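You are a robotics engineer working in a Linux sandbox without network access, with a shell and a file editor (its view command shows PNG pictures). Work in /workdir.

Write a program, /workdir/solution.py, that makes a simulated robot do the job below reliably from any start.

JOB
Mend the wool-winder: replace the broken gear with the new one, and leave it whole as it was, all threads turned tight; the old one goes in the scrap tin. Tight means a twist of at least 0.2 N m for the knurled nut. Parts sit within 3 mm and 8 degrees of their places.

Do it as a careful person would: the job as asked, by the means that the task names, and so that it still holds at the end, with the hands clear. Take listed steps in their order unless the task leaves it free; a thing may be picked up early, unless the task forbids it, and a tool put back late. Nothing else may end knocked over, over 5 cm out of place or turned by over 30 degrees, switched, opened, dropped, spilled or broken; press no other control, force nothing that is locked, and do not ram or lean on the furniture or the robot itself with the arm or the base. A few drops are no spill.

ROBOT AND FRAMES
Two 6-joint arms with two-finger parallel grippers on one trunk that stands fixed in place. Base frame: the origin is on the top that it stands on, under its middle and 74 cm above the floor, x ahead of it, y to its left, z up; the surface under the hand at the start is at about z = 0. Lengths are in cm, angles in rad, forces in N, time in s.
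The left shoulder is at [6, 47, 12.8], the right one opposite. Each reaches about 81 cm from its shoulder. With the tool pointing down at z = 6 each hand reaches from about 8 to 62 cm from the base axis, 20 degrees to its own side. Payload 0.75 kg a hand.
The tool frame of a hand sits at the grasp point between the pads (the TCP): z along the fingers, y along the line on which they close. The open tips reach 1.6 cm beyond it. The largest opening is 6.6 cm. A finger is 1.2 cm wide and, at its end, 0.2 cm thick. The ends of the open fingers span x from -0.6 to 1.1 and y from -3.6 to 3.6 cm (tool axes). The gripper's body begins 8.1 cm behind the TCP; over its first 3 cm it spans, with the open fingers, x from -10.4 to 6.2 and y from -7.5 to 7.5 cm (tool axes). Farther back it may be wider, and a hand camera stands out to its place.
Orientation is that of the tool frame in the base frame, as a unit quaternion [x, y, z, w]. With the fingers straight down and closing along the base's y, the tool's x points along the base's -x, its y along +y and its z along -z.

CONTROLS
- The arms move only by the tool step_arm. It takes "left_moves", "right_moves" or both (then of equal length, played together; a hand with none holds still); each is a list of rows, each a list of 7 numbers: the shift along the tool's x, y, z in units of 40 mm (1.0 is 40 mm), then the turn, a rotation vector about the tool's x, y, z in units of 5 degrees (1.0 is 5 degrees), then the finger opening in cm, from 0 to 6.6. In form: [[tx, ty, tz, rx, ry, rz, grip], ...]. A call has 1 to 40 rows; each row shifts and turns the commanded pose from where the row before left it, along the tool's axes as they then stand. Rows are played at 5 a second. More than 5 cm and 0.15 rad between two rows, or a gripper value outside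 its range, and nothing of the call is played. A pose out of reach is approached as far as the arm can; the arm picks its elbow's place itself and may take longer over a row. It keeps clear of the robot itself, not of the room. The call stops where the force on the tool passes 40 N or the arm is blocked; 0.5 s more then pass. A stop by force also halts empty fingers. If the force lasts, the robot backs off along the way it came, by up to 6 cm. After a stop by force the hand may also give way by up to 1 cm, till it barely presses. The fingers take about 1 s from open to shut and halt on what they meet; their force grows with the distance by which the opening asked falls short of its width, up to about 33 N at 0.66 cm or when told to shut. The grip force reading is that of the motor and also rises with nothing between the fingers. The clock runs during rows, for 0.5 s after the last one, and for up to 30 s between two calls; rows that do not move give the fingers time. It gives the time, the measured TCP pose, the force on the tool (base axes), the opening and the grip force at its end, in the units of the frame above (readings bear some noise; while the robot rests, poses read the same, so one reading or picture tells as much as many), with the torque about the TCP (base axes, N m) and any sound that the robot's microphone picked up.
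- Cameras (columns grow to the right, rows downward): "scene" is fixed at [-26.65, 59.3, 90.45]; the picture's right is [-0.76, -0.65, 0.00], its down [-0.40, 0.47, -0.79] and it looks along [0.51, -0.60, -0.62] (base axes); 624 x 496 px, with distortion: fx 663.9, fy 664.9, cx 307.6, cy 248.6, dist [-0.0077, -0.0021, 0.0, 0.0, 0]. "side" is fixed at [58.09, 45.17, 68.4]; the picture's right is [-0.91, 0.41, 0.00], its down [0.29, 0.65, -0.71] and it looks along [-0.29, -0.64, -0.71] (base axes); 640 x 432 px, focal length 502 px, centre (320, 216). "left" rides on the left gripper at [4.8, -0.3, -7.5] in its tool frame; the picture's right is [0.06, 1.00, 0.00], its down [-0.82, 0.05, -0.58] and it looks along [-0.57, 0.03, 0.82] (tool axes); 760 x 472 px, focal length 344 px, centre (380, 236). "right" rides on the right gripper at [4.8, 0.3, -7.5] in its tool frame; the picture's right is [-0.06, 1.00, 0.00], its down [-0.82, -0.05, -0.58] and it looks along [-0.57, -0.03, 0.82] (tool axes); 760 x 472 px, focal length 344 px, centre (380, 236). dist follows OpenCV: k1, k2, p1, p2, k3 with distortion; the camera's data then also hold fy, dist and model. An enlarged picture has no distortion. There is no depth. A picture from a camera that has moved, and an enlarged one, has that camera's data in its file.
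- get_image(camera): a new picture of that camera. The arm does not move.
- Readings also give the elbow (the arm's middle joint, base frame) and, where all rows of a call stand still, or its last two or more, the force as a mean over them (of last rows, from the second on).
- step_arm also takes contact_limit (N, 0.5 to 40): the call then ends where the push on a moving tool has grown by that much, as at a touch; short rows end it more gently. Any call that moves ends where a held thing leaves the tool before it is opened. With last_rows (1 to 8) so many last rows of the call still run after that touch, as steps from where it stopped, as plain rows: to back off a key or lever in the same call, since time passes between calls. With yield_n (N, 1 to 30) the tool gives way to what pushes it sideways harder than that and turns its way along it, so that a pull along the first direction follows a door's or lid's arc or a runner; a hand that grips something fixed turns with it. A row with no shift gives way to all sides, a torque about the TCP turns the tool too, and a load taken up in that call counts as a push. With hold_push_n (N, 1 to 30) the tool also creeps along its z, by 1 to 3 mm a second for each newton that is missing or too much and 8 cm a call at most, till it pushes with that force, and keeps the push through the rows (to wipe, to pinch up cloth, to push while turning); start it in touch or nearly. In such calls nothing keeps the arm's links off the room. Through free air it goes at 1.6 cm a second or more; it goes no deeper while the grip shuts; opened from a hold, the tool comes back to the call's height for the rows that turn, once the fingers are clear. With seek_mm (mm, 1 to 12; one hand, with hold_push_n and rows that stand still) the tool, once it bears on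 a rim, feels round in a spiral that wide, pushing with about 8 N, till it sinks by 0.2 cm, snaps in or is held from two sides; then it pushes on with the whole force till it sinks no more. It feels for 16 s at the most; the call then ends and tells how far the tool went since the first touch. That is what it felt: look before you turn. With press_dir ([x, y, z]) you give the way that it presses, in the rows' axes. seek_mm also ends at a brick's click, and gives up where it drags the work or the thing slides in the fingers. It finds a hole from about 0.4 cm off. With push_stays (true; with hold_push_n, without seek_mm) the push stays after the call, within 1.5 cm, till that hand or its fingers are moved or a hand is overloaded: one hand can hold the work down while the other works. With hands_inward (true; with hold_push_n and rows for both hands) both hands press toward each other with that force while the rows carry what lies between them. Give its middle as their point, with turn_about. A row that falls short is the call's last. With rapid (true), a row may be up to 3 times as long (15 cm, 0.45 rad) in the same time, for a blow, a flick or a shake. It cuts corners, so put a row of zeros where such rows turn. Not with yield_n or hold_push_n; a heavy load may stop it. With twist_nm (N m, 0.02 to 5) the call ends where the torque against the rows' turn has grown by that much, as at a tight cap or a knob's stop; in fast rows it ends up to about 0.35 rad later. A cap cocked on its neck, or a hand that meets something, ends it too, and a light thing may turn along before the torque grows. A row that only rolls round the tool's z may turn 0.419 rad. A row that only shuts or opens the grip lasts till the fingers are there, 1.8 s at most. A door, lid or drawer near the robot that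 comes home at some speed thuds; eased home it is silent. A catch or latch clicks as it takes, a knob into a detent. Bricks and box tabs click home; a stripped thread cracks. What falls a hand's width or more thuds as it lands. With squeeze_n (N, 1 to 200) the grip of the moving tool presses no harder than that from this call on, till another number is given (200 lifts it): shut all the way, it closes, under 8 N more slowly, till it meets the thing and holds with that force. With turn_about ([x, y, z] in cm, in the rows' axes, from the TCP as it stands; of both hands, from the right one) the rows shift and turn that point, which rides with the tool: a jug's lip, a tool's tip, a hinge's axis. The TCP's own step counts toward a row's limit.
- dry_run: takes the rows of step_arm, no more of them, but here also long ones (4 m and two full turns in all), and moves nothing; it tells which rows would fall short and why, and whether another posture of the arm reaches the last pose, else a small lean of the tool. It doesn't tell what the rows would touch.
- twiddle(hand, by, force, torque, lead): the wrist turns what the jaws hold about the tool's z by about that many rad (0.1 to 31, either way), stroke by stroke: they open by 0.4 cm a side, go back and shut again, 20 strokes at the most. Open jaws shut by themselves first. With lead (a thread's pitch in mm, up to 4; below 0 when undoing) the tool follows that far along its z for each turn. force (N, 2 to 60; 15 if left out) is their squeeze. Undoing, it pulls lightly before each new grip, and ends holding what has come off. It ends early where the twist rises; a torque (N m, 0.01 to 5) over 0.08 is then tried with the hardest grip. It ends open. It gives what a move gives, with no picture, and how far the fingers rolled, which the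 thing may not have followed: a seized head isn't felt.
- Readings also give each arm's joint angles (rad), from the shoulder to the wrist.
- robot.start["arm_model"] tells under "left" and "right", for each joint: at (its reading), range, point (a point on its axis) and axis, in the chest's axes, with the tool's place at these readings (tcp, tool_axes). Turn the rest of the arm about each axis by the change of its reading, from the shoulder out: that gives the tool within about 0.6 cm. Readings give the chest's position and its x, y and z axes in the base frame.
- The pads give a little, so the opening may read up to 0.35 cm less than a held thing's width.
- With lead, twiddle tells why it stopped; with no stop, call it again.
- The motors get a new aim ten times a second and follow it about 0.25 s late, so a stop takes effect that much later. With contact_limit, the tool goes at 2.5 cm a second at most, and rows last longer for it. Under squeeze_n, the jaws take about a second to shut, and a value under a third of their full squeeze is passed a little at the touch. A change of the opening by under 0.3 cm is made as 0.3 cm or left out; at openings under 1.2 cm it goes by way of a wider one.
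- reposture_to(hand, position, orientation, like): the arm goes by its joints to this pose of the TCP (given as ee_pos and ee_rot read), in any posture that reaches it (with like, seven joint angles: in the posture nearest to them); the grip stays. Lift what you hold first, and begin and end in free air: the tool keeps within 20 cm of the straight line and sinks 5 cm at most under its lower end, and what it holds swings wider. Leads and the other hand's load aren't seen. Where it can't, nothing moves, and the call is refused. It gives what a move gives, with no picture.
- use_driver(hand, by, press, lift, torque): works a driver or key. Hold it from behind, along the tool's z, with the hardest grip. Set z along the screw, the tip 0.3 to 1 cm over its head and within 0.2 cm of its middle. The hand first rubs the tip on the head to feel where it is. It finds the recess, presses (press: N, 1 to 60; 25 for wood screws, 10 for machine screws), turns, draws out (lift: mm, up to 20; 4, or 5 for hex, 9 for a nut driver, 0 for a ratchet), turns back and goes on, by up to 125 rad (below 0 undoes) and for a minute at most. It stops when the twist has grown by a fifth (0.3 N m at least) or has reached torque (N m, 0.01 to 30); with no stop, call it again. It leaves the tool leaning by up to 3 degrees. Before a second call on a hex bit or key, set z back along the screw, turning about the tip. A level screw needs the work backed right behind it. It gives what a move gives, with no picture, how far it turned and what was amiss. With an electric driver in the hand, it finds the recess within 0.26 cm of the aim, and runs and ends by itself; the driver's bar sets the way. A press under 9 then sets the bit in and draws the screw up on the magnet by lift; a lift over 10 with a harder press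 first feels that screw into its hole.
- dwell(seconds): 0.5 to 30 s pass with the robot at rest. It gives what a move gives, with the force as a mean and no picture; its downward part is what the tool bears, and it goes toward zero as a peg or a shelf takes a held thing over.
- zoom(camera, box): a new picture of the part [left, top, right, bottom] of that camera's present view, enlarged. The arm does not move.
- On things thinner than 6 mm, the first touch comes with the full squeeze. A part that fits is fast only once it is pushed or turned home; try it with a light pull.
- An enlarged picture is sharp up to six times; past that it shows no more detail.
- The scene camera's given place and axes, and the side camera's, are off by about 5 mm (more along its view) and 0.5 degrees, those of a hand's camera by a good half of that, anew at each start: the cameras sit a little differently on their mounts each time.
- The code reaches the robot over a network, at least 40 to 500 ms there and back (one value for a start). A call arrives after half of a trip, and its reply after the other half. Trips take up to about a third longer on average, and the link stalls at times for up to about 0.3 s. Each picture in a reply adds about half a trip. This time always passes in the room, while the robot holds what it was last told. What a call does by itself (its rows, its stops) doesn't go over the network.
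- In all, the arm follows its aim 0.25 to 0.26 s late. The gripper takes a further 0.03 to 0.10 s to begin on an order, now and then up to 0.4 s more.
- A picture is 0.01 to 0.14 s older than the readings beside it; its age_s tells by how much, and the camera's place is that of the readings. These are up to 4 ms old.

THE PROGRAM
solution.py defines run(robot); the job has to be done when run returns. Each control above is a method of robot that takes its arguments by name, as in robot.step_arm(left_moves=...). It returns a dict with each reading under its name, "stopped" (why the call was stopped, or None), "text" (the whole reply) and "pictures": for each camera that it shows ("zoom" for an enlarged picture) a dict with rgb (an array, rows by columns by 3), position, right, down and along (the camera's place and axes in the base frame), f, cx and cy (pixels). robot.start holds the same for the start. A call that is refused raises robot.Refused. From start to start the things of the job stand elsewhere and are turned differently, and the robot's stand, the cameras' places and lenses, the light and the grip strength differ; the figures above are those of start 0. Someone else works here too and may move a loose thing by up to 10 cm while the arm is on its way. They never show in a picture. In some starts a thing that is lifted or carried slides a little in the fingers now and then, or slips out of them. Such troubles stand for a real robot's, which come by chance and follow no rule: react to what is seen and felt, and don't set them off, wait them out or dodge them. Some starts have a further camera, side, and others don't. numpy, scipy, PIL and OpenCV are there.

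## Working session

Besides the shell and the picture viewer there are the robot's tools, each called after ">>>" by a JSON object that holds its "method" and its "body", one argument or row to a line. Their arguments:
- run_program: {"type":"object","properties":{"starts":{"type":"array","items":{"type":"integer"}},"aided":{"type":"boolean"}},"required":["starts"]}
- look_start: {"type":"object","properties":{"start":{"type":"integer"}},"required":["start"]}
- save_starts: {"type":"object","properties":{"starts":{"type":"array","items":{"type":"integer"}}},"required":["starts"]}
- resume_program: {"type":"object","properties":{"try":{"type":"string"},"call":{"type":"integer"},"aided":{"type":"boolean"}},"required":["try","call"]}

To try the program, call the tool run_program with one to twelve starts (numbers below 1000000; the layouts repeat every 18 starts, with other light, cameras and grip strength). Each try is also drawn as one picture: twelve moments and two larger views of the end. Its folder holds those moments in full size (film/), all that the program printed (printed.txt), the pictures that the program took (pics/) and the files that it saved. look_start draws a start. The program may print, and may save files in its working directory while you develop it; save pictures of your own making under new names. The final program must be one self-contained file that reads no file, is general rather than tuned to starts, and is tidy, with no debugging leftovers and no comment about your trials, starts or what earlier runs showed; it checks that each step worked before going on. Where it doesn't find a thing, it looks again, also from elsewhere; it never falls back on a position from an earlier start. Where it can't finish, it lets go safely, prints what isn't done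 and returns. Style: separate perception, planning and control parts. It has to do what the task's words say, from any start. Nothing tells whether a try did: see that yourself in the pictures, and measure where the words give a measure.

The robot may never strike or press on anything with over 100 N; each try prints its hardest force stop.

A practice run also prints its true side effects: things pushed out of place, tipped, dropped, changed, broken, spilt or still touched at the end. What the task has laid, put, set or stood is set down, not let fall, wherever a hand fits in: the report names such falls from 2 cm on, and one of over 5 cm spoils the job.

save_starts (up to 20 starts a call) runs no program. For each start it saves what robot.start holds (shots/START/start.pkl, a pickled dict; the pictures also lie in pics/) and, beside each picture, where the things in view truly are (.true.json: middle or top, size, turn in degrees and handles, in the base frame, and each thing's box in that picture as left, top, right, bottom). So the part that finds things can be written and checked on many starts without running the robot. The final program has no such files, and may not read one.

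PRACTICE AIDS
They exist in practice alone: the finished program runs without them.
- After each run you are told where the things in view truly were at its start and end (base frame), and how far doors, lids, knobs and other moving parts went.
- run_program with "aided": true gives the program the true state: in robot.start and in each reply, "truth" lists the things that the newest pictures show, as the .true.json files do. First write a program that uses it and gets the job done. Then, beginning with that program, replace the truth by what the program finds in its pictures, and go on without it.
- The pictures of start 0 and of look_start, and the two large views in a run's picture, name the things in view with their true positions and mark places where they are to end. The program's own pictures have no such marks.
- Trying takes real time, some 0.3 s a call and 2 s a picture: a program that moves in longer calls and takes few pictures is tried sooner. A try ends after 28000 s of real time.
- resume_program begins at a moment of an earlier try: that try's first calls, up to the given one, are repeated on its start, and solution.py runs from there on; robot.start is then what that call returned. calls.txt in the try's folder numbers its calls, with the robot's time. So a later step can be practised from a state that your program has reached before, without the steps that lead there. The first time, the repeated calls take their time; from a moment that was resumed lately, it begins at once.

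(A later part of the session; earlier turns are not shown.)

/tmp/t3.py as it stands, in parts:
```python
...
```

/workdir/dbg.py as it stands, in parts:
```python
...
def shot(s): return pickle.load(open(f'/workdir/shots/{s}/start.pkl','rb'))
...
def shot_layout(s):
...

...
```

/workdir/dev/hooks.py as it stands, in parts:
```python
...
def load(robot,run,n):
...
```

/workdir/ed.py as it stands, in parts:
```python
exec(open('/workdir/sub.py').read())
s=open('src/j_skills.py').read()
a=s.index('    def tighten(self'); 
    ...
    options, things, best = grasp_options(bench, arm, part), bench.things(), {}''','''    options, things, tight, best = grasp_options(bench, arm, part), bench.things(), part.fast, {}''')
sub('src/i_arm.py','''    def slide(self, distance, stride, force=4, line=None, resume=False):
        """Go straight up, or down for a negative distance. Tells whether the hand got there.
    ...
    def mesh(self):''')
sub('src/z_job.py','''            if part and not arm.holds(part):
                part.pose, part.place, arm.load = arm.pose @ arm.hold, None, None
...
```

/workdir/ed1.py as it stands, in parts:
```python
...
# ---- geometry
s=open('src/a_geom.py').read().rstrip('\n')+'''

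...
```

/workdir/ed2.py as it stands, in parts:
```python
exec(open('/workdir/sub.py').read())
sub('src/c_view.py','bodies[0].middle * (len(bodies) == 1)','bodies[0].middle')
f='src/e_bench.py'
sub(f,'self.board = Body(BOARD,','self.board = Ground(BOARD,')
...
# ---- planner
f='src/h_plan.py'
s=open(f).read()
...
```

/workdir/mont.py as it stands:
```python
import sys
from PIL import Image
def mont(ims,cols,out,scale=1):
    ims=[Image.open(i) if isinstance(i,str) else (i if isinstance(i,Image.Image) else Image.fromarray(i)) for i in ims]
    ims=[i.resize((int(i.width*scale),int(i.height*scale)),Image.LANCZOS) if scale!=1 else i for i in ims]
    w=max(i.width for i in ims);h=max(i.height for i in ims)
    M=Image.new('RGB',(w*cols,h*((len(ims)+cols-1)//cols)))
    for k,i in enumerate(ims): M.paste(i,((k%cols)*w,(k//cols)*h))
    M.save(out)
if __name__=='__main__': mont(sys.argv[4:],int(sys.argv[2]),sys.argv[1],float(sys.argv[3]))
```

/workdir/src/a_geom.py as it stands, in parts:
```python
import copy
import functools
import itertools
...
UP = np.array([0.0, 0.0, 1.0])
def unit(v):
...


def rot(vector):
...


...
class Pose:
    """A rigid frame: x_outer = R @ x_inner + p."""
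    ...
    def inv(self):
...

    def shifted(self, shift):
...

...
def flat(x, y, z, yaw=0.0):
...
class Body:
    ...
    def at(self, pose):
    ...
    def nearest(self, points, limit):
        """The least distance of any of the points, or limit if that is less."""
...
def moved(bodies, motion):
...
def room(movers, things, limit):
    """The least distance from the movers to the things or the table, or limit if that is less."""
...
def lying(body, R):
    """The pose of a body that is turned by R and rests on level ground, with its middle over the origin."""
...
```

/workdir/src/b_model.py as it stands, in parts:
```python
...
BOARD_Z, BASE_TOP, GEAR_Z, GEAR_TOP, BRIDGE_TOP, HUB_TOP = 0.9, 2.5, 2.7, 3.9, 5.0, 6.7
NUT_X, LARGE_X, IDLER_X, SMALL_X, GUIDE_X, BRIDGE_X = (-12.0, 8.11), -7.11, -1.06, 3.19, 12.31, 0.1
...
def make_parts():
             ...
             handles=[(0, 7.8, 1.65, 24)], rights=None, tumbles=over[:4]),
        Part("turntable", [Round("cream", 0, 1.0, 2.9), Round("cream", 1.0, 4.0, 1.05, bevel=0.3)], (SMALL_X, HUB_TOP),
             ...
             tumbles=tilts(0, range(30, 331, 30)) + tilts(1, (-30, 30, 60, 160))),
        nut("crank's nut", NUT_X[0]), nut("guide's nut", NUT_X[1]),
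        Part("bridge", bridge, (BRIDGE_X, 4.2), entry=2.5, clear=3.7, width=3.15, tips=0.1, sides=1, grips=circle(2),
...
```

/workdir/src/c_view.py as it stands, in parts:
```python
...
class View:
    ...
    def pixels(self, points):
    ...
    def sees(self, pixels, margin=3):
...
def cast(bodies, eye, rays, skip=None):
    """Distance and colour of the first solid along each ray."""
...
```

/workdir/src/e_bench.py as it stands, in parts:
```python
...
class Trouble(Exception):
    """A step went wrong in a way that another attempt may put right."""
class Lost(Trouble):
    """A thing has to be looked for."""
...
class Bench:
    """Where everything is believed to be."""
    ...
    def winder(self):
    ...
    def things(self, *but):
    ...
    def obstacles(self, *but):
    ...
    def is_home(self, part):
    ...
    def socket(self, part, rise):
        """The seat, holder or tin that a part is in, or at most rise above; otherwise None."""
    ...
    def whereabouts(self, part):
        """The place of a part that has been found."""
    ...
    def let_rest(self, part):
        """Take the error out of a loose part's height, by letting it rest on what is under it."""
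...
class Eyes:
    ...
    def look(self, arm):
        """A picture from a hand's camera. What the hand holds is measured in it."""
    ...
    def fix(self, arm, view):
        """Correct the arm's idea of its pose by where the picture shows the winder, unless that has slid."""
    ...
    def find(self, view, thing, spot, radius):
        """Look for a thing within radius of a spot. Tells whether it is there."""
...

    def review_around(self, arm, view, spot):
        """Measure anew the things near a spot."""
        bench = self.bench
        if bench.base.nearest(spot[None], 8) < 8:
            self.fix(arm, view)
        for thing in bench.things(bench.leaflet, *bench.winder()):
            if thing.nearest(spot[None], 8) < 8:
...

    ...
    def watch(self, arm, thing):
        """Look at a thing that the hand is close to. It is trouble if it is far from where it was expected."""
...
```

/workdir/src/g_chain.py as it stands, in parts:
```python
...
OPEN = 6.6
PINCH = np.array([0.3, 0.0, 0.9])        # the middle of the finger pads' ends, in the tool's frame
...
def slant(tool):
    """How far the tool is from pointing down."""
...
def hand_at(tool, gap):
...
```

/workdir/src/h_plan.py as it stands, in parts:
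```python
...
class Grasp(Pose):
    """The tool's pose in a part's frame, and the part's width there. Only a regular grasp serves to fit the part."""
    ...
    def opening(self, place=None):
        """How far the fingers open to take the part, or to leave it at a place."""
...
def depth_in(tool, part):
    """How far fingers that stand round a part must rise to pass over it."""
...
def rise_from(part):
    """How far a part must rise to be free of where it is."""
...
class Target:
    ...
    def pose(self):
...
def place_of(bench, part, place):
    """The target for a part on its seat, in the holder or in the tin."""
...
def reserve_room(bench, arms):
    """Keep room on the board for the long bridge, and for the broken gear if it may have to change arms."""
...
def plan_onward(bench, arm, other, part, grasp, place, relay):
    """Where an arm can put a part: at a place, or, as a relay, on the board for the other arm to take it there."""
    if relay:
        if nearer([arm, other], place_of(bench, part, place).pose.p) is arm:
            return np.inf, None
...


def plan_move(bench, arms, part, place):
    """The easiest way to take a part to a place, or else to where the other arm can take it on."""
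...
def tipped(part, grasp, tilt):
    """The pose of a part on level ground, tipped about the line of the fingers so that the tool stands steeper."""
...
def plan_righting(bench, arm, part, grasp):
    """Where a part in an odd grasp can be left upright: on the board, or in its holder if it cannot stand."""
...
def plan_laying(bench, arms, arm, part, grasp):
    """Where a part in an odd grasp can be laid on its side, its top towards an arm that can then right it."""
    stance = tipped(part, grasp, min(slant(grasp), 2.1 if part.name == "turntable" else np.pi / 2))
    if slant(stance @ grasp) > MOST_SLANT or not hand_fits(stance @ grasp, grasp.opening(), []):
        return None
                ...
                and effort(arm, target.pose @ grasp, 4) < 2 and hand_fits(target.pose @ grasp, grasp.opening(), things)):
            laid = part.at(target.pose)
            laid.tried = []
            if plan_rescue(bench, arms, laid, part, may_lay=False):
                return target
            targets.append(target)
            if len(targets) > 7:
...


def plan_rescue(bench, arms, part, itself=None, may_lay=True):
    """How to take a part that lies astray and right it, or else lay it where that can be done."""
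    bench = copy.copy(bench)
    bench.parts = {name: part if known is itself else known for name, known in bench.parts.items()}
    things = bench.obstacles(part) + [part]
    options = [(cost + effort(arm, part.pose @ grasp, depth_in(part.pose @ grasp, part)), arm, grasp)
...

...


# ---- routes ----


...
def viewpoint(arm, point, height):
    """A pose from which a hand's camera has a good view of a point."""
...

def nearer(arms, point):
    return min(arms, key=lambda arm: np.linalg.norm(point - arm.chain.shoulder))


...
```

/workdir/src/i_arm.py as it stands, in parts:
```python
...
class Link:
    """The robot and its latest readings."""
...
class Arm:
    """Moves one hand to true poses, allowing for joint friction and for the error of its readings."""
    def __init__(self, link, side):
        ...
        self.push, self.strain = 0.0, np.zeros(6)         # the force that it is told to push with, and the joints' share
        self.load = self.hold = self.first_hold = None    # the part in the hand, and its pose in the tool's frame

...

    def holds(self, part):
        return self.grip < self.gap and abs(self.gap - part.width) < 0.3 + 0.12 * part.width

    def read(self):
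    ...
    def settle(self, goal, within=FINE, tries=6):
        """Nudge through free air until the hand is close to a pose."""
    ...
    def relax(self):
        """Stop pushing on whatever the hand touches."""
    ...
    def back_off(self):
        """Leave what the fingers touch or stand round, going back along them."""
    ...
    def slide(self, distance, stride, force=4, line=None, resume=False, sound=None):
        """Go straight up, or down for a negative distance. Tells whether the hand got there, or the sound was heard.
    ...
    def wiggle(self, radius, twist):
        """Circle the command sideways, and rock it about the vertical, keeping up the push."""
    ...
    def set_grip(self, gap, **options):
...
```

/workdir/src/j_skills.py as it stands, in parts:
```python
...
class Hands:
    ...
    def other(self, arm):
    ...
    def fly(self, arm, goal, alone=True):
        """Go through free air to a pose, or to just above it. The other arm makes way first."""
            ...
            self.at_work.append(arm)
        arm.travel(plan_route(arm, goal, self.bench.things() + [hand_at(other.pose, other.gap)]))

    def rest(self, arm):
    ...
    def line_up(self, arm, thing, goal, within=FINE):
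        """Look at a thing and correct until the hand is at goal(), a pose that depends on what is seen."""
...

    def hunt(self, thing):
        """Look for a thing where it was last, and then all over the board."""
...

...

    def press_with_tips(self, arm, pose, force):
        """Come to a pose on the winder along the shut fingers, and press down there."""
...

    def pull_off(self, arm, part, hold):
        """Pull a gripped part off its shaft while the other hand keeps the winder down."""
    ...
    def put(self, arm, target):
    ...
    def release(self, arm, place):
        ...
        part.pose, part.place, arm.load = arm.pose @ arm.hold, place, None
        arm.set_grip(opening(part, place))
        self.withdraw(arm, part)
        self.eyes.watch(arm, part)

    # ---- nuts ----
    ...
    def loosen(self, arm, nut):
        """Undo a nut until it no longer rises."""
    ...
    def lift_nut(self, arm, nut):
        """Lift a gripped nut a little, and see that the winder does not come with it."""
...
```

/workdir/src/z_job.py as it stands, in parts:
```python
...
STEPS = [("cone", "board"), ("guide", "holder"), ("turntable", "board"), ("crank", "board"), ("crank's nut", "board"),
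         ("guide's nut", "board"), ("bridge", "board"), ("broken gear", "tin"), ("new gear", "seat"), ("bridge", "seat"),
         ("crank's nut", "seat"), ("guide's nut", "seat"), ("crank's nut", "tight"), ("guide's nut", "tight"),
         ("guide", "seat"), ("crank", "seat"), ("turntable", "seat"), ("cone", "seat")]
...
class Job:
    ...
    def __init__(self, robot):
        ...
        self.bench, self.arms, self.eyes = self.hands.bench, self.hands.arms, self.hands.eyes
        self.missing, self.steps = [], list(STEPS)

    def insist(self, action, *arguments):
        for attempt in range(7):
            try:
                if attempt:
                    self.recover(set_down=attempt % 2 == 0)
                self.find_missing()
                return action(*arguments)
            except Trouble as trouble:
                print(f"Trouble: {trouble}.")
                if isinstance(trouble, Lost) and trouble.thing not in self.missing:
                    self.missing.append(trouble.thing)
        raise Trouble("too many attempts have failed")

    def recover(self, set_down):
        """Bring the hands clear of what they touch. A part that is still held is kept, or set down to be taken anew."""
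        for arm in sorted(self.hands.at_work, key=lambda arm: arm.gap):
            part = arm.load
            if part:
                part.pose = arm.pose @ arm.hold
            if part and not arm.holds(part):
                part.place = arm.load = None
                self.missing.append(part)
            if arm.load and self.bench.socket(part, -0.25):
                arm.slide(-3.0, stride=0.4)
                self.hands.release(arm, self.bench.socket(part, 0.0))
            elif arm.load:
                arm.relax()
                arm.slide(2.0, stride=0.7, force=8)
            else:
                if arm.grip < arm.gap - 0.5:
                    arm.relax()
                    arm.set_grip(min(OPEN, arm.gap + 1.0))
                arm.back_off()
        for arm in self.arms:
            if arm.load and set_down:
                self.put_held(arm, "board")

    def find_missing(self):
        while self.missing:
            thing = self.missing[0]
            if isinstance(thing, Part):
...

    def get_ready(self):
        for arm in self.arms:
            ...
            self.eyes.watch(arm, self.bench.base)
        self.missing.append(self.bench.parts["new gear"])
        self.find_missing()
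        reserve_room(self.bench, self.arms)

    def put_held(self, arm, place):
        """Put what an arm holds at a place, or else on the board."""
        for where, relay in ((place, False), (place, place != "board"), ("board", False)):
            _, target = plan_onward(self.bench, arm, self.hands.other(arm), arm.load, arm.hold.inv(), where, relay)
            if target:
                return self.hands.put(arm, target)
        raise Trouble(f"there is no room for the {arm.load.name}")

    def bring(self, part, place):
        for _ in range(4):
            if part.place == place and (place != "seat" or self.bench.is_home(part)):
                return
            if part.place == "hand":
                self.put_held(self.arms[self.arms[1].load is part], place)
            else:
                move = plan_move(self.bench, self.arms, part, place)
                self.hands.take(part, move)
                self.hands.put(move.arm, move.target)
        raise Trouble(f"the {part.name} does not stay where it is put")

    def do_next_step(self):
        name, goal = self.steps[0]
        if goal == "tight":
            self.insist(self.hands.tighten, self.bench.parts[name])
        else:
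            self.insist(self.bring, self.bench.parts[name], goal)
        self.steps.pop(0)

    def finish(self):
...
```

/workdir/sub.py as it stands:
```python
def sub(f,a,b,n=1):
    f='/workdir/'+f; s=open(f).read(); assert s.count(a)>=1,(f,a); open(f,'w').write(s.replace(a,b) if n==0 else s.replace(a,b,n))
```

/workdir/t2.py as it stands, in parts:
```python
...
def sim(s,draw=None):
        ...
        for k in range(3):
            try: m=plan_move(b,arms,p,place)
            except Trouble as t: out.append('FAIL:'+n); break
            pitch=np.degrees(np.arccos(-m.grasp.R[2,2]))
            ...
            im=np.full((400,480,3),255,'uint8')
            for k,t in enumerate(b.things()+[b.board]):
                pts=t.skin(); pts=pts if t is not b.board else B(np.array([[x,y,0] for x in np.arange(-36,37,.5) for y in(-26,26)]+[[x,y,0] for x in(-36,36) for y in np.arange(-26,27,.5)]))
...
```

```bash
cd /workdir; cat > ed3.py <<'EOF'
exec(open('/workdir/sub.py').read())
f='src/h_plan.py'
sub(f,'''    stance = tipped(part, grasp, min(slant(grasp), 2.1 if part.name == "turntable" else np.pi / 2))
''','''    stance = tipped(part, grasp, part.pose.lean if 1.4 < part.pose.lean < 2.3 else np.pi / 2)
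''')
sub(f,'''            laid = part.at(target.pose)
            laid.tried = []
            if plan_rescue(bench, arms, laid, part, may_lay=False):
                return target
''','''            present, part.pose = part.pose, target.pose
            onward, part.pose = plan_rescue(bench, arms, part, may_lay=False), present
            if onward:
                return target
''')
sub(f,'def plan_rescue(bench, arms, part, itself=None, may_lay=True):','def plan_rescue(bench, arms, part, may_lay=True):')
sub(f,'''    bench = copy.copy(bench)
    bench.parts = {name: part if known is itself else known for name, known in bench.parts.items()}
''','')
f='src/i_arm.py'
sub(f,'''    def holds(self, part):
        return self.grip < self.gap and abs(self.gap - part.width) < 0.3 + 0.12 * part.width''','''    def holds(self):
        return self.grip < self.gap and abs(self.gap - self.grasp.width) < 0.3 + 0.12 * self.grasp.width''')
sub(f,'''        self.load = self.hold =''','''        self.grasp = None                                 # the grasp that it last reached for
        self.load = self.hold =''')
f='src/j_skills.py'
sub(f,'self.bench.things() + [hand_at(other.pose, other.gap)]','self.bench.obstacles() + [hand_at(other.pose, other.gap)]')
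s=open(f).read()
a,b=s.index('    def hunt('),s.index('    def press_with_tips(')
s=s[:a]+'''    def look_for(self, thing, spot, height, radius):
        """Look from a height above a spot for a thing within radius of it. Tells whether it is there."""
        arm = nearer(self.arms, spot)
        arm.grip = arm.grip if arm.load else OPEN
        self.fly(arm, viewpoint(arm, spot, spot[2] + height))
        view = self.eyes.look(arm)
        self.eyes.review_around(arm, view, spot, thing)
        return self.eyes.find(view, thing, spot, radius)

    def hunt(self, thing):
        """Look for a thing where it was last, and then all over the board and round it."""
        bench, last = self.bench, thing.pose
        start = np.array([*last(thing.middle)[:2], BOARD_Z + 1])
        grid = [bench.board.pose([x, y, BOARD_Z + 1]) for x in np.arange(-36, 37, 14.4) for y in (-27, -15, -3)]
        if isinstance(thing, Part):
            thing.place = None
        for spot in [start] + sorted((p for p in grid if p[0] > 14), key=lambda spot: np.linalg.norm(spot - start)):
            if self.look_for(thing, spot, 14, 13) and self.look_for(thing, thing.pose(thing.middle), 9, 3):
                if isinstance(thing, Part):
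                    thing.place = bench.whereabouts(thing)
                return
        thing.pose = last
        raise Trouble("a thing is nowhere to be seen")

    # ---- taking ----

    def reach_for(self, arm, part, grasp, gap):
        """Bring the open fingers round a part."""
        def above():
            return (part.pose @ grasp).shifted(depth_in(part.pose @ grasp, part) * UP)

        arm.grasp, arm.grip = grasp, gap
        self.fly(arm, above())
        self.line_up(arm, part, above)
        tool = part.pose @ grasp
        arm.slide(tool(PINCH)[2] - arm.pose(PINCH)[2], stride=0.9, line=tool)
        if arm.pose(PINCH)[2] > tool(PINCH)[2] + 0.35:
            raise Trouble(f"the fingers do not get round the {part.name}")
        self.eyes.watch(arm, part)
        arm.settle(part.pose @ grasp, (0.09, 0.2, 0.02), tries=4)

    def grip(self, arm, part):
        arm.set_grip(0.0, squeeze_n=part.squeeze)
        if not arm.holds():
            raise Trouble(f"the fingers have missed the {part.name}")

    def withdraw(self, arm, part):
        """Raise the open fingers above a part."""
        arm.slide(depth_in(arm.pose, part) + 0.1, stride=2.0, force=8, line=arm.pose)

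    def take(self, part, move):
        arm, screwed = move.arm, part.fit == "thread" and part.place == "seat"
        part.tried.append(part.pose.R @ move.grasp.R)
        if screwed:
            self.loosen(arm, part)
        self.reach_for(arm, part, move.grasp, move.grasp.opening())
        hold, top = arm.pose.inv() @ part.pose, arm.pose.p[2] + rise_from(part)
        hold.p[1] -= hold(move.grasp.p)[1]
        self.grip(arm, part)
        if move.hold:
            self.pull_off(arm, part, move.hold)
        elif screwed:
            self.lift_nut(arm, part)
        for _ in range(3):
            if arm.slide(max(top - arm.pose.p[2], 0.0), stride=0.7, force=8):
                break
            arm.wiggle(0.4, 0.03)
        else:
            raise Trouble(f"the {part.name} does not come free")
        if not arm.holds():
            raise Trouble(f"the {part.name} has stayed behind")
        arm.load, arm.hold, arm.first_hold, part.place = part, hold, hold, "hand"
        self.bench.reserved.pop(part, None)
        self.eyes.look(arm)
        part.tried.clear()
        if move.hold:
            self.rest(self.other(arm))

'''+s[b:]
open(f,'w').write(s)
sub(f,'''        arm.set_grip(opening(part, place))
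        self.withdraw(arm, part)
        self.eyes.watch(arm, part)
''','''        arm.set_grip(arm.grasp.opening(place))
        self.withdraw(arm, part)
        if not arm.grasp.regular:
            raise Lost(part)
        self.eyes.watch(arm, part)
''')
f='src/e_bench.py'
sub(f,'''    def review_around(self, arm, view, spot):
        """Measure anew the things near a spot."""
        bench = self.bench
        if bench.base.nearest(spot[None], 8) < 8:
            self.fix(arm, view)
        for thing in bench.things(bench.leaflet, *bench.winder()):''','''    def review_around(self, arm, view, spot, but):
        """Measure anew the things near a spot."""
        bench = self.bench
        if bench.base.nearest(spot[None], 6) < 6:
            with contextlib.suppress(Trouble):
                self.fix(arm, view)
        for thing in bench.things(but, bench.leaflet, *bench.winder()):''')
sub('src/a_geom.py','import copy\n','import contextlib\nimport copy\n')
f='src/z_job.py'
s=open(f).read()
a,b=s.index('    def insist('),s.index('    def get_ready(')
s=s[:a]+'''    def insist(self, action, *arguments):
        for attempt in range(12):
            try:
                if attempt:
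                    self.recover(set_down=attempt % 3 == 0)
                while self.missing:
                    self.hands.hunt(self.missing[0])
                    self.missing.pop(0)
                return action(*arguments)
            except Trouble as trouble:
                print(f"Trouble: {trouble}.")
                if isinstance(trouble, Lost) and trouble.thing not in self.missing:
                    self.missing.append(trouble.thing)
        raise Trouble("too many attempts have failed")

    def recover(self, set_down):
        """Bring the hands clear of what they touch. A part that is still held is kept, or set down to be taken anew."""
        for arm in sorted(self.hands.at_work, key=lambda arm: arm.gap):
            part = arm.load
            if part:
                part.pose = arm.pose @ arm.hold
            if part and not arm.holds():
                part.place = arm.load = None
                self.missing.append(part)
            if arm.load and self.bench.socket(part, -0.25):
                arm.slide(-3.0, stride=0.4)
                self.hands.release(arm, self.bench.socket(part, 0.0))
            elif arm.load and room([part], self.bench.obstacles(), 1.5) < 1.5:
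                arm.relax()
                arm.slide(2.0, stride=0.7, force=8)
            elif not arm.load and room([hand_at(arm.pose, arm.gap)], self.bench.obstacles(), 1.5) < 1.5:
                if arm.grip < arm.gap - 0.5:
                    arm.relax()
                    arm.set_grip(min(OPEN, arm.gap + 1.0))
                arm.back_off()
        for arm in self.arms:
            if arm.load and set_down:
                self.put_held(arm, "board")

'''+s[b:]
a,b=s.index('    def put_held('),s.index('    def do_next_step(')
s=s[:a]+'''    def put_held(self, arm, place):
        grasp = Grasp(arm.hold.inv(), arm.grasp.width, arm.grasp.regular)
        target = plan_for_held(self.bench, arm, self.hands.other(arm), arm.load, grasp, place)
        if not target:
            raise Trouble(f"there is no room for the {arm.load.name}")
        self.hands.put(arm, target)

    def bring(self, part, place):
        for _ in range(4):
            if part.place == place and (place != "seat" or self.bench.is_home(part)):
                return
            if part.place == "hand":
                self.put_held(self.arms[self.arms[1].load is part], place)
                continue
            self.bench.let_rest(part)
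            loose, move = part.place in ("board", "astray"), None
            if not loose or part.place == "board" and len(part.tried) < 3:
                move = plan_move(self.bench, self.arms, part, place)
            if loose and not move:
                move = plan_rescue(self.bench, self.arms, part)
            if not move:
                self.bench.reserved.clear()
                raise Lost(part) if loose else Trouble(f"no arm can take the {part.name}")
            self.hands.take(part, move)
            self.hands.put(move.arm, move.target)
        raise Trouble(f"the {part.name} does not stay where it is put")

'''+s[b:]
open(f,'w').write(s)
sub(f,'''        self.missing.append(self.bench.parts["new gear"])
        self.find_missing()
''','''        self.hands.hunt(self.bench.parts["new gear"])
''')
sub('src/h_plan.py','''# ---- routes ----
''','''def plan_for_held(bench, arm, other, part, grasp, place):
    """Where to put a part that is in the hand: at a place, or else wherever it can be taken anew."""
    if not grasp.regular:
        return plan_righting(bench, arm, part, grasp) or plan_laying(bench, [arm, other], arm, part, grasp)
    safe = "board" if part.rights is not None else "holder"
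    plans = [(place, False), (place, True)] * (place != "board") + [(safe, False)]
    return next(filter(None, (plan_onward(bench, arm, other, part, grasp, *plan)[1] for plan in plans)), None)


# ---- routes ----
''')
EOF
python3 ed3.py; grep -n "opening(\|\.top\b\|holds(\|\.tips" src/*.py | cut -c1-170
```

```text
src/b_model.py:78:        self.tips, self.pad = tips, pad   # in its regular grasp: the finger tips' height, its axis along the tool's x
src/h_plan.py:17:    def opening(self, place=None):
src/h_plan.py:57:    height = part.tips + 0.7 * np.cos(pitch) + 0.6 * abs(np.sin(pitch))
src/h_plan.py:79:    return any(hand_fits(part.pose @ grasp, grasp.opening(), things + [part])
src/h_plan.py:112:    return cheapest(options, lambda target: hand_fits(target.pose @ grasp, grasp.opening(place), things))
src/h_plan.py:152:                                lambda target: hand_fits(target.pose @ grasp, grasp.opening(), things))
src/h_plan.py:179:    for x, z in HOLD_SPOTS + [(LARGE_X, HUB_TOP + crank.top)] * (crank.place == "seat"):
src/h_plan.py:223:        if cost + least < min(rivals, default=np.inf) and hand_fits(tool, grasp.opening(), things):
src/h_plan.py:290:    _, stance = cheapest(stances(part, grasp), lambda pose: hand_fits(pose @ grasp, grasp.opening(), []))
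src/h_plan.py:297:    if slant(stance @ grasp) > MOST_SLANT or not hand_fits(stance @ grasp, grasp.opening(), []):
src/h_plan.py:304:                and effort(arm, target.pose @ grasp, 4) < 2 and hand_fits(target.pose @ grasp, grasp.opening(), things)):
src/h_plan.py:319:               for cost, grasp in odd_grasps(part) if hand_fits(part.pose @ grasp, grasp.opening(), [bench.board])
src/h_plan.py:328:                    and hand_fits(part.pose @ grasp, grasp.opening(), things)):
src/i_arm.py:80:    def holds(self):
src/j_skills.py:90:        if not arm.holds():
src/j_skills.py:102:        self.reach_for(arm, part, move.grasp, move.grasp.opening())
src/j_skills.py:116:        if not arm.holds():
src/j_skills.py:209:        arm.set_grip(arm.grasp.opening(place))
src/z_job.py:42:            if part and not arm.holds():
```

```bash
cd /workdir; cat > ed4.py <<'EOF'
exec(open('/workdir/sub.py').read())
sub('src/h_plan.py','(LARGE_X, HUB_TOP + crank.top)','(LARGE_X, HUB_TOP + 2.0)')
sub('src/h_plan.py','''        if nearer([arm, other], place_of(bench, part, place).pose.p) is arm:''','''        if part.rights is None or nearer([arm, other], place_of(bench, part, place).pose.p) is arm:''')
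f='src/j_skills.py'
s=open(f).read()
a,b=s.index('    def look_for('),s.index('    # ---- taking')
s=s[:a]+'''    def look_down_on(self, spot, height, sought):
        arm = nearer(self.arms, spot)
        arm.grip = arm.grip if arm.load else OPEN
        self.fly(arm, viewpoint(arm, spot, spot[2] + height))
        view = self.eyes.look(arm)
        self.eyes.review_around(arm, view, spot, sought)
        return view

    def hunt(self, thing):
        """Look for a thing where it was last, and then further and further from there. A find is checked from near by."""
        bench, last, unseen = self.bench, thing.pose, search_area(self.bench)
        spot = start = np.array([*last(thing.middle)[:2], unseen[0, 2]])
        if isinstance(thing, Part):
            thing.place = None
        while len(unseen):
            view = self.look_down_on(spot, 14, thing)
            if self.eyes.find(view, thing, spot, 14):
                middle = thing.pose(thing.middle)
                if self.eyes.find(self.look_down_on(middle, 9, thing), thing, middle, 3):
                    if isinstance(thing, Part):
                        thing.place = bench.whereabouts(thing)
                    return
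            thing.pose, distance = last, np.linalg.norm(unseen - spot, axis=1)
            unseen = unseen[(distance > 4) & ~((distance < 13) & self.eyes.shows(view, unseen, thing))]
            spot = next_spot(unseen, start)
        raise Trouble("a thing is nowhere to be seen")

'''+s[b:]
open(f,'w').write(s)
sub(f,'''        if not arm.grasp.regular:
            raise Lost(part)
        self.eyes.watch(arm, part)
''','''        if arm.grasp.regular:
            self.eyes.watch(arm, part)
        else:
            self.hunt(part)
''')
sub('src/e_bench.py','''    def review_around(''','''    def shows(self, view, points, but):
        """Which of the points are in plain view."""
        sight = points - view.camera.p
        depth = cast(self.bench.things(but) + view.screens, view.camera.p, unit(sight))[0]
        return view.sees(view.pixels(points), 15) & (depth > np.linalg.norm(sight, axis=1) - 3.5)

    def review_around(''')
sub('src/h_plan.py','''def nearer(''','''def search_area(bench):
    """Points over the board and the table round it, where a loose thing may have got to."""
    grid = np.meshgrid(np.arange(-48, 49, 3.0), np.arange(-35, 6, 3.0), [BOARD_Z + 1])
    points = bench.board.pose(np.stack(grid, -1).reshape(-1, 3))
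    return points[(points[:, 0] > 14) & (points[:, 0] < 55)]


def next_spot(unseen, start):
    """The middle of the patch of unseen points that is nearest to start."""
    if not len(unseen):
        return None
    patch = unseen[np.linalg.norm(unseen - unseen[np.linalg.norm(unseen - start, axis=1).argmin()], axis=1) < 9]
    return patch[np.linalg.norm(patch - patch.mean(0), axis=1).argmin()]


def nearer(''')
f='src/z_job.py'
sub(f,'        self.missing, self.steps = [], list(STEPS)','        self.steps = list(STEPS)')
sub(f,'''        for attempt in range(12):
''','''        lost = None
        for attempt in range(12):
''')
sub(f,'''                while self.missing:
                    self.hands.hunt(self.missing[0])
                    self.missing.pop(0)
''','''                if lost:
                    self.hands.hunt(lost)
                    lost = None
''')
sub(f,'''                if isinstance(trouble, Lost) and trouble.thing not in self.missing:
                    self.missing.append(trouble.thing)
''','''                lost = trouble.thing if isinstance(trouble, Lost) else lost
''')
sub(f,'''                self.missing.append(part)
''','')
s=open(f).read()
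a,b=s.index('    def bring('),s.index('    def do_next_step(')
s=s[:a]+'''    def plan(self, part, place):
        """The next move that brings a part nearer to a place."""
        self.bench.let_rest(part)
        loose, move = part.place in ("board", "astray"), None
        if not loose or part.place == "board" and len(part.tried) < 3:
            move = plan_move(self.bench, self.arms, part, place)
        if loose and not move:
            move = plan_rescue(self.bench, self.arms, part)
        if not move:
            self.bench.reserved.clear()
            raise Lost(part) if loose else Trouble(f"no arm can take the {part.name}")
        return move

    def bring(self, part, place):
        for _ in range(8):
            if part.place == place and (place != "seat" or self.bench.is_home(part)):
                return
            if part.place is None:
                self.hands.hunt(part)
            elif part.place == "hand":
                self.put_held(self.arms[self.arms[1].load is part], place)
            else:
                move = self.plan(part, place)
                self.hands.take(part, move)
                self.hands.put(move.arm, move.target)
        raise Trouble(f"the {part.name} does not stay where it is put")

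'''+s[b:]
open(f,'w').write(s)
EOF
python3 ed4.py; sed -i 's/try: m=plan_move(b,arms,p,place)/m=plan_move(b,arms,p,place)/; s/except Trouble as t: out.append/if not m: out.append/' t2.py; sed -i "s/for k,t in enumerate(b.things()+\[b.board\])/for k,t in enumerate(b.things()+[b.board])/" t2.py; nproc; time python3 t2.py
```

```text
2
0 co:r gu:r tu:r[u-7 t26] cr:l23[u-4 t37] cr:l gu:r br:r br:r* br:l ne:r br:r cr:l gu:r gu:r cr:l11 tu:r co:r 15s
1 co:r gu:r tu:r[u-7 t37] cr:l23[u-4 t37] cr:r gu:r br:r br:r* br:l ne:r br:r cr:r gu:r gu:r cr:l23 tu:r co:r 7s
2 co:r gu:r tu:r[u-7 t26] cr:l23[u-4 t37] cr:l gu:r br:r br:l ne:r br:r cr:l gu:r gu:r cr:l tu:r co:r 24s
3 co:l gu:r11 tu:l[u11 t37] cr:l11[u-2 t57] cr:l gu:l br:l br:l ne:l23 br:l cr:l gu:l gu:r11 cr:l tu:l co:l 13s
4 co:r gu:r tu:r[u-7 t26] cr:l23[u-4 t37] cr:l gu:r br:r br:r* br:l ne:r br:r cr:l gu:r gu:r cr:l tu:r co:r 14s
5 co:r gu:r tu:r[u-7 t26] cr:l23[u-4 t37] cr:l gu:r br:r br:r* br:l ne:r br:r cr:l gu:r gu:r cr:l23 tu:r co:r 12s
6 co:r gu:r tu:r[u-7 t26] cr:l23[u-4 t37] cr:l gu:r br:r br:l11 ne:r br:r cr:l gu:r gu:r cr:l tu:r co:r 20s
7 co:r gu:r tu:r[u-7 t26] cr:l23[u-4 t37] cr:l gu:r br:r br:r11* br:l ne:r br:r cr:l gu:r gu:r cr:l11 tu:r co:r 14s
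8 co:r gu:r tu:r[u-7 t26] cr:l23[u-4 t37] cr:l gu:r br:r br:l ne:r br:r cr:l gu:r gu:r cr:l tu:r co:r 21s
9 co:r gu:r tu:l11[u11 t37] cr:l23[u-4 t37] cr:l gu:r br:r br:l ne:r br:r cr:l gu:r gu:r cr:l23 tu:l11 co:r 18s
10 co:r gu:r tu:r[u-7 t26] cr:l23[u-4 t37] cr:l gu:r br:r br:l ne:r br:r cr:l gu:r gu:r cr:l tu:r co:r 20s
11 co:r gu:r tu:l23[u11 t26] cr:l23[u-4 t37] cr:l gu:r br:r br:l ne:r br:r cr:l gu:r gu:r cr:l23 tu:l11 co:r 16s
12 co:r gu:r tu:l11[u11 t37] cr:l23[u-4 t37] cr:l gu:r br:r br:l ne:r br:r cr:l gu:r gu:r cr:l tu:l11 co:r 19s
13 co:r gu:r tu:l11[u11 t37] cr:l23[u-4 t37] cr:l gu:r br:r br:l ne:r br:r cr:l gu:r gu:r cr:l tu:l11 co:r 20s
14 co:r gu:r tu:r[u-7 t26] cr:l23[u-4 t37] cr:l gu:r br:r br:l ne:r br:r cr:l gu:r gu:r cr:l tu:r co:r 20s
15 co:r gu:r tu:l11[u11 t37] cr:l23[u-4 t37] cr:l gu:r br:r br:l ne:l br:r cr:l gu:r gu:r cr:l tu:l co:r 21s
16 co:r gu:r tu:r[u-7 t26] cr:l23[u-4 t37] cr:l gu:r br:r br:l11 ne:r br:r cr:l gu:r gu:r cr:l tu:r co:r 15s
17 co:r gu:r tu:l23[u11 t26] cr:l23[u-4 t37] cr:l gu:r br:r br:l11 ne:r br:r cr:l gu:r gu:r cr:l tu:l23 co:r 20s
real	5m8.752s
user	5m39.177s
sys	0m3.923s
```

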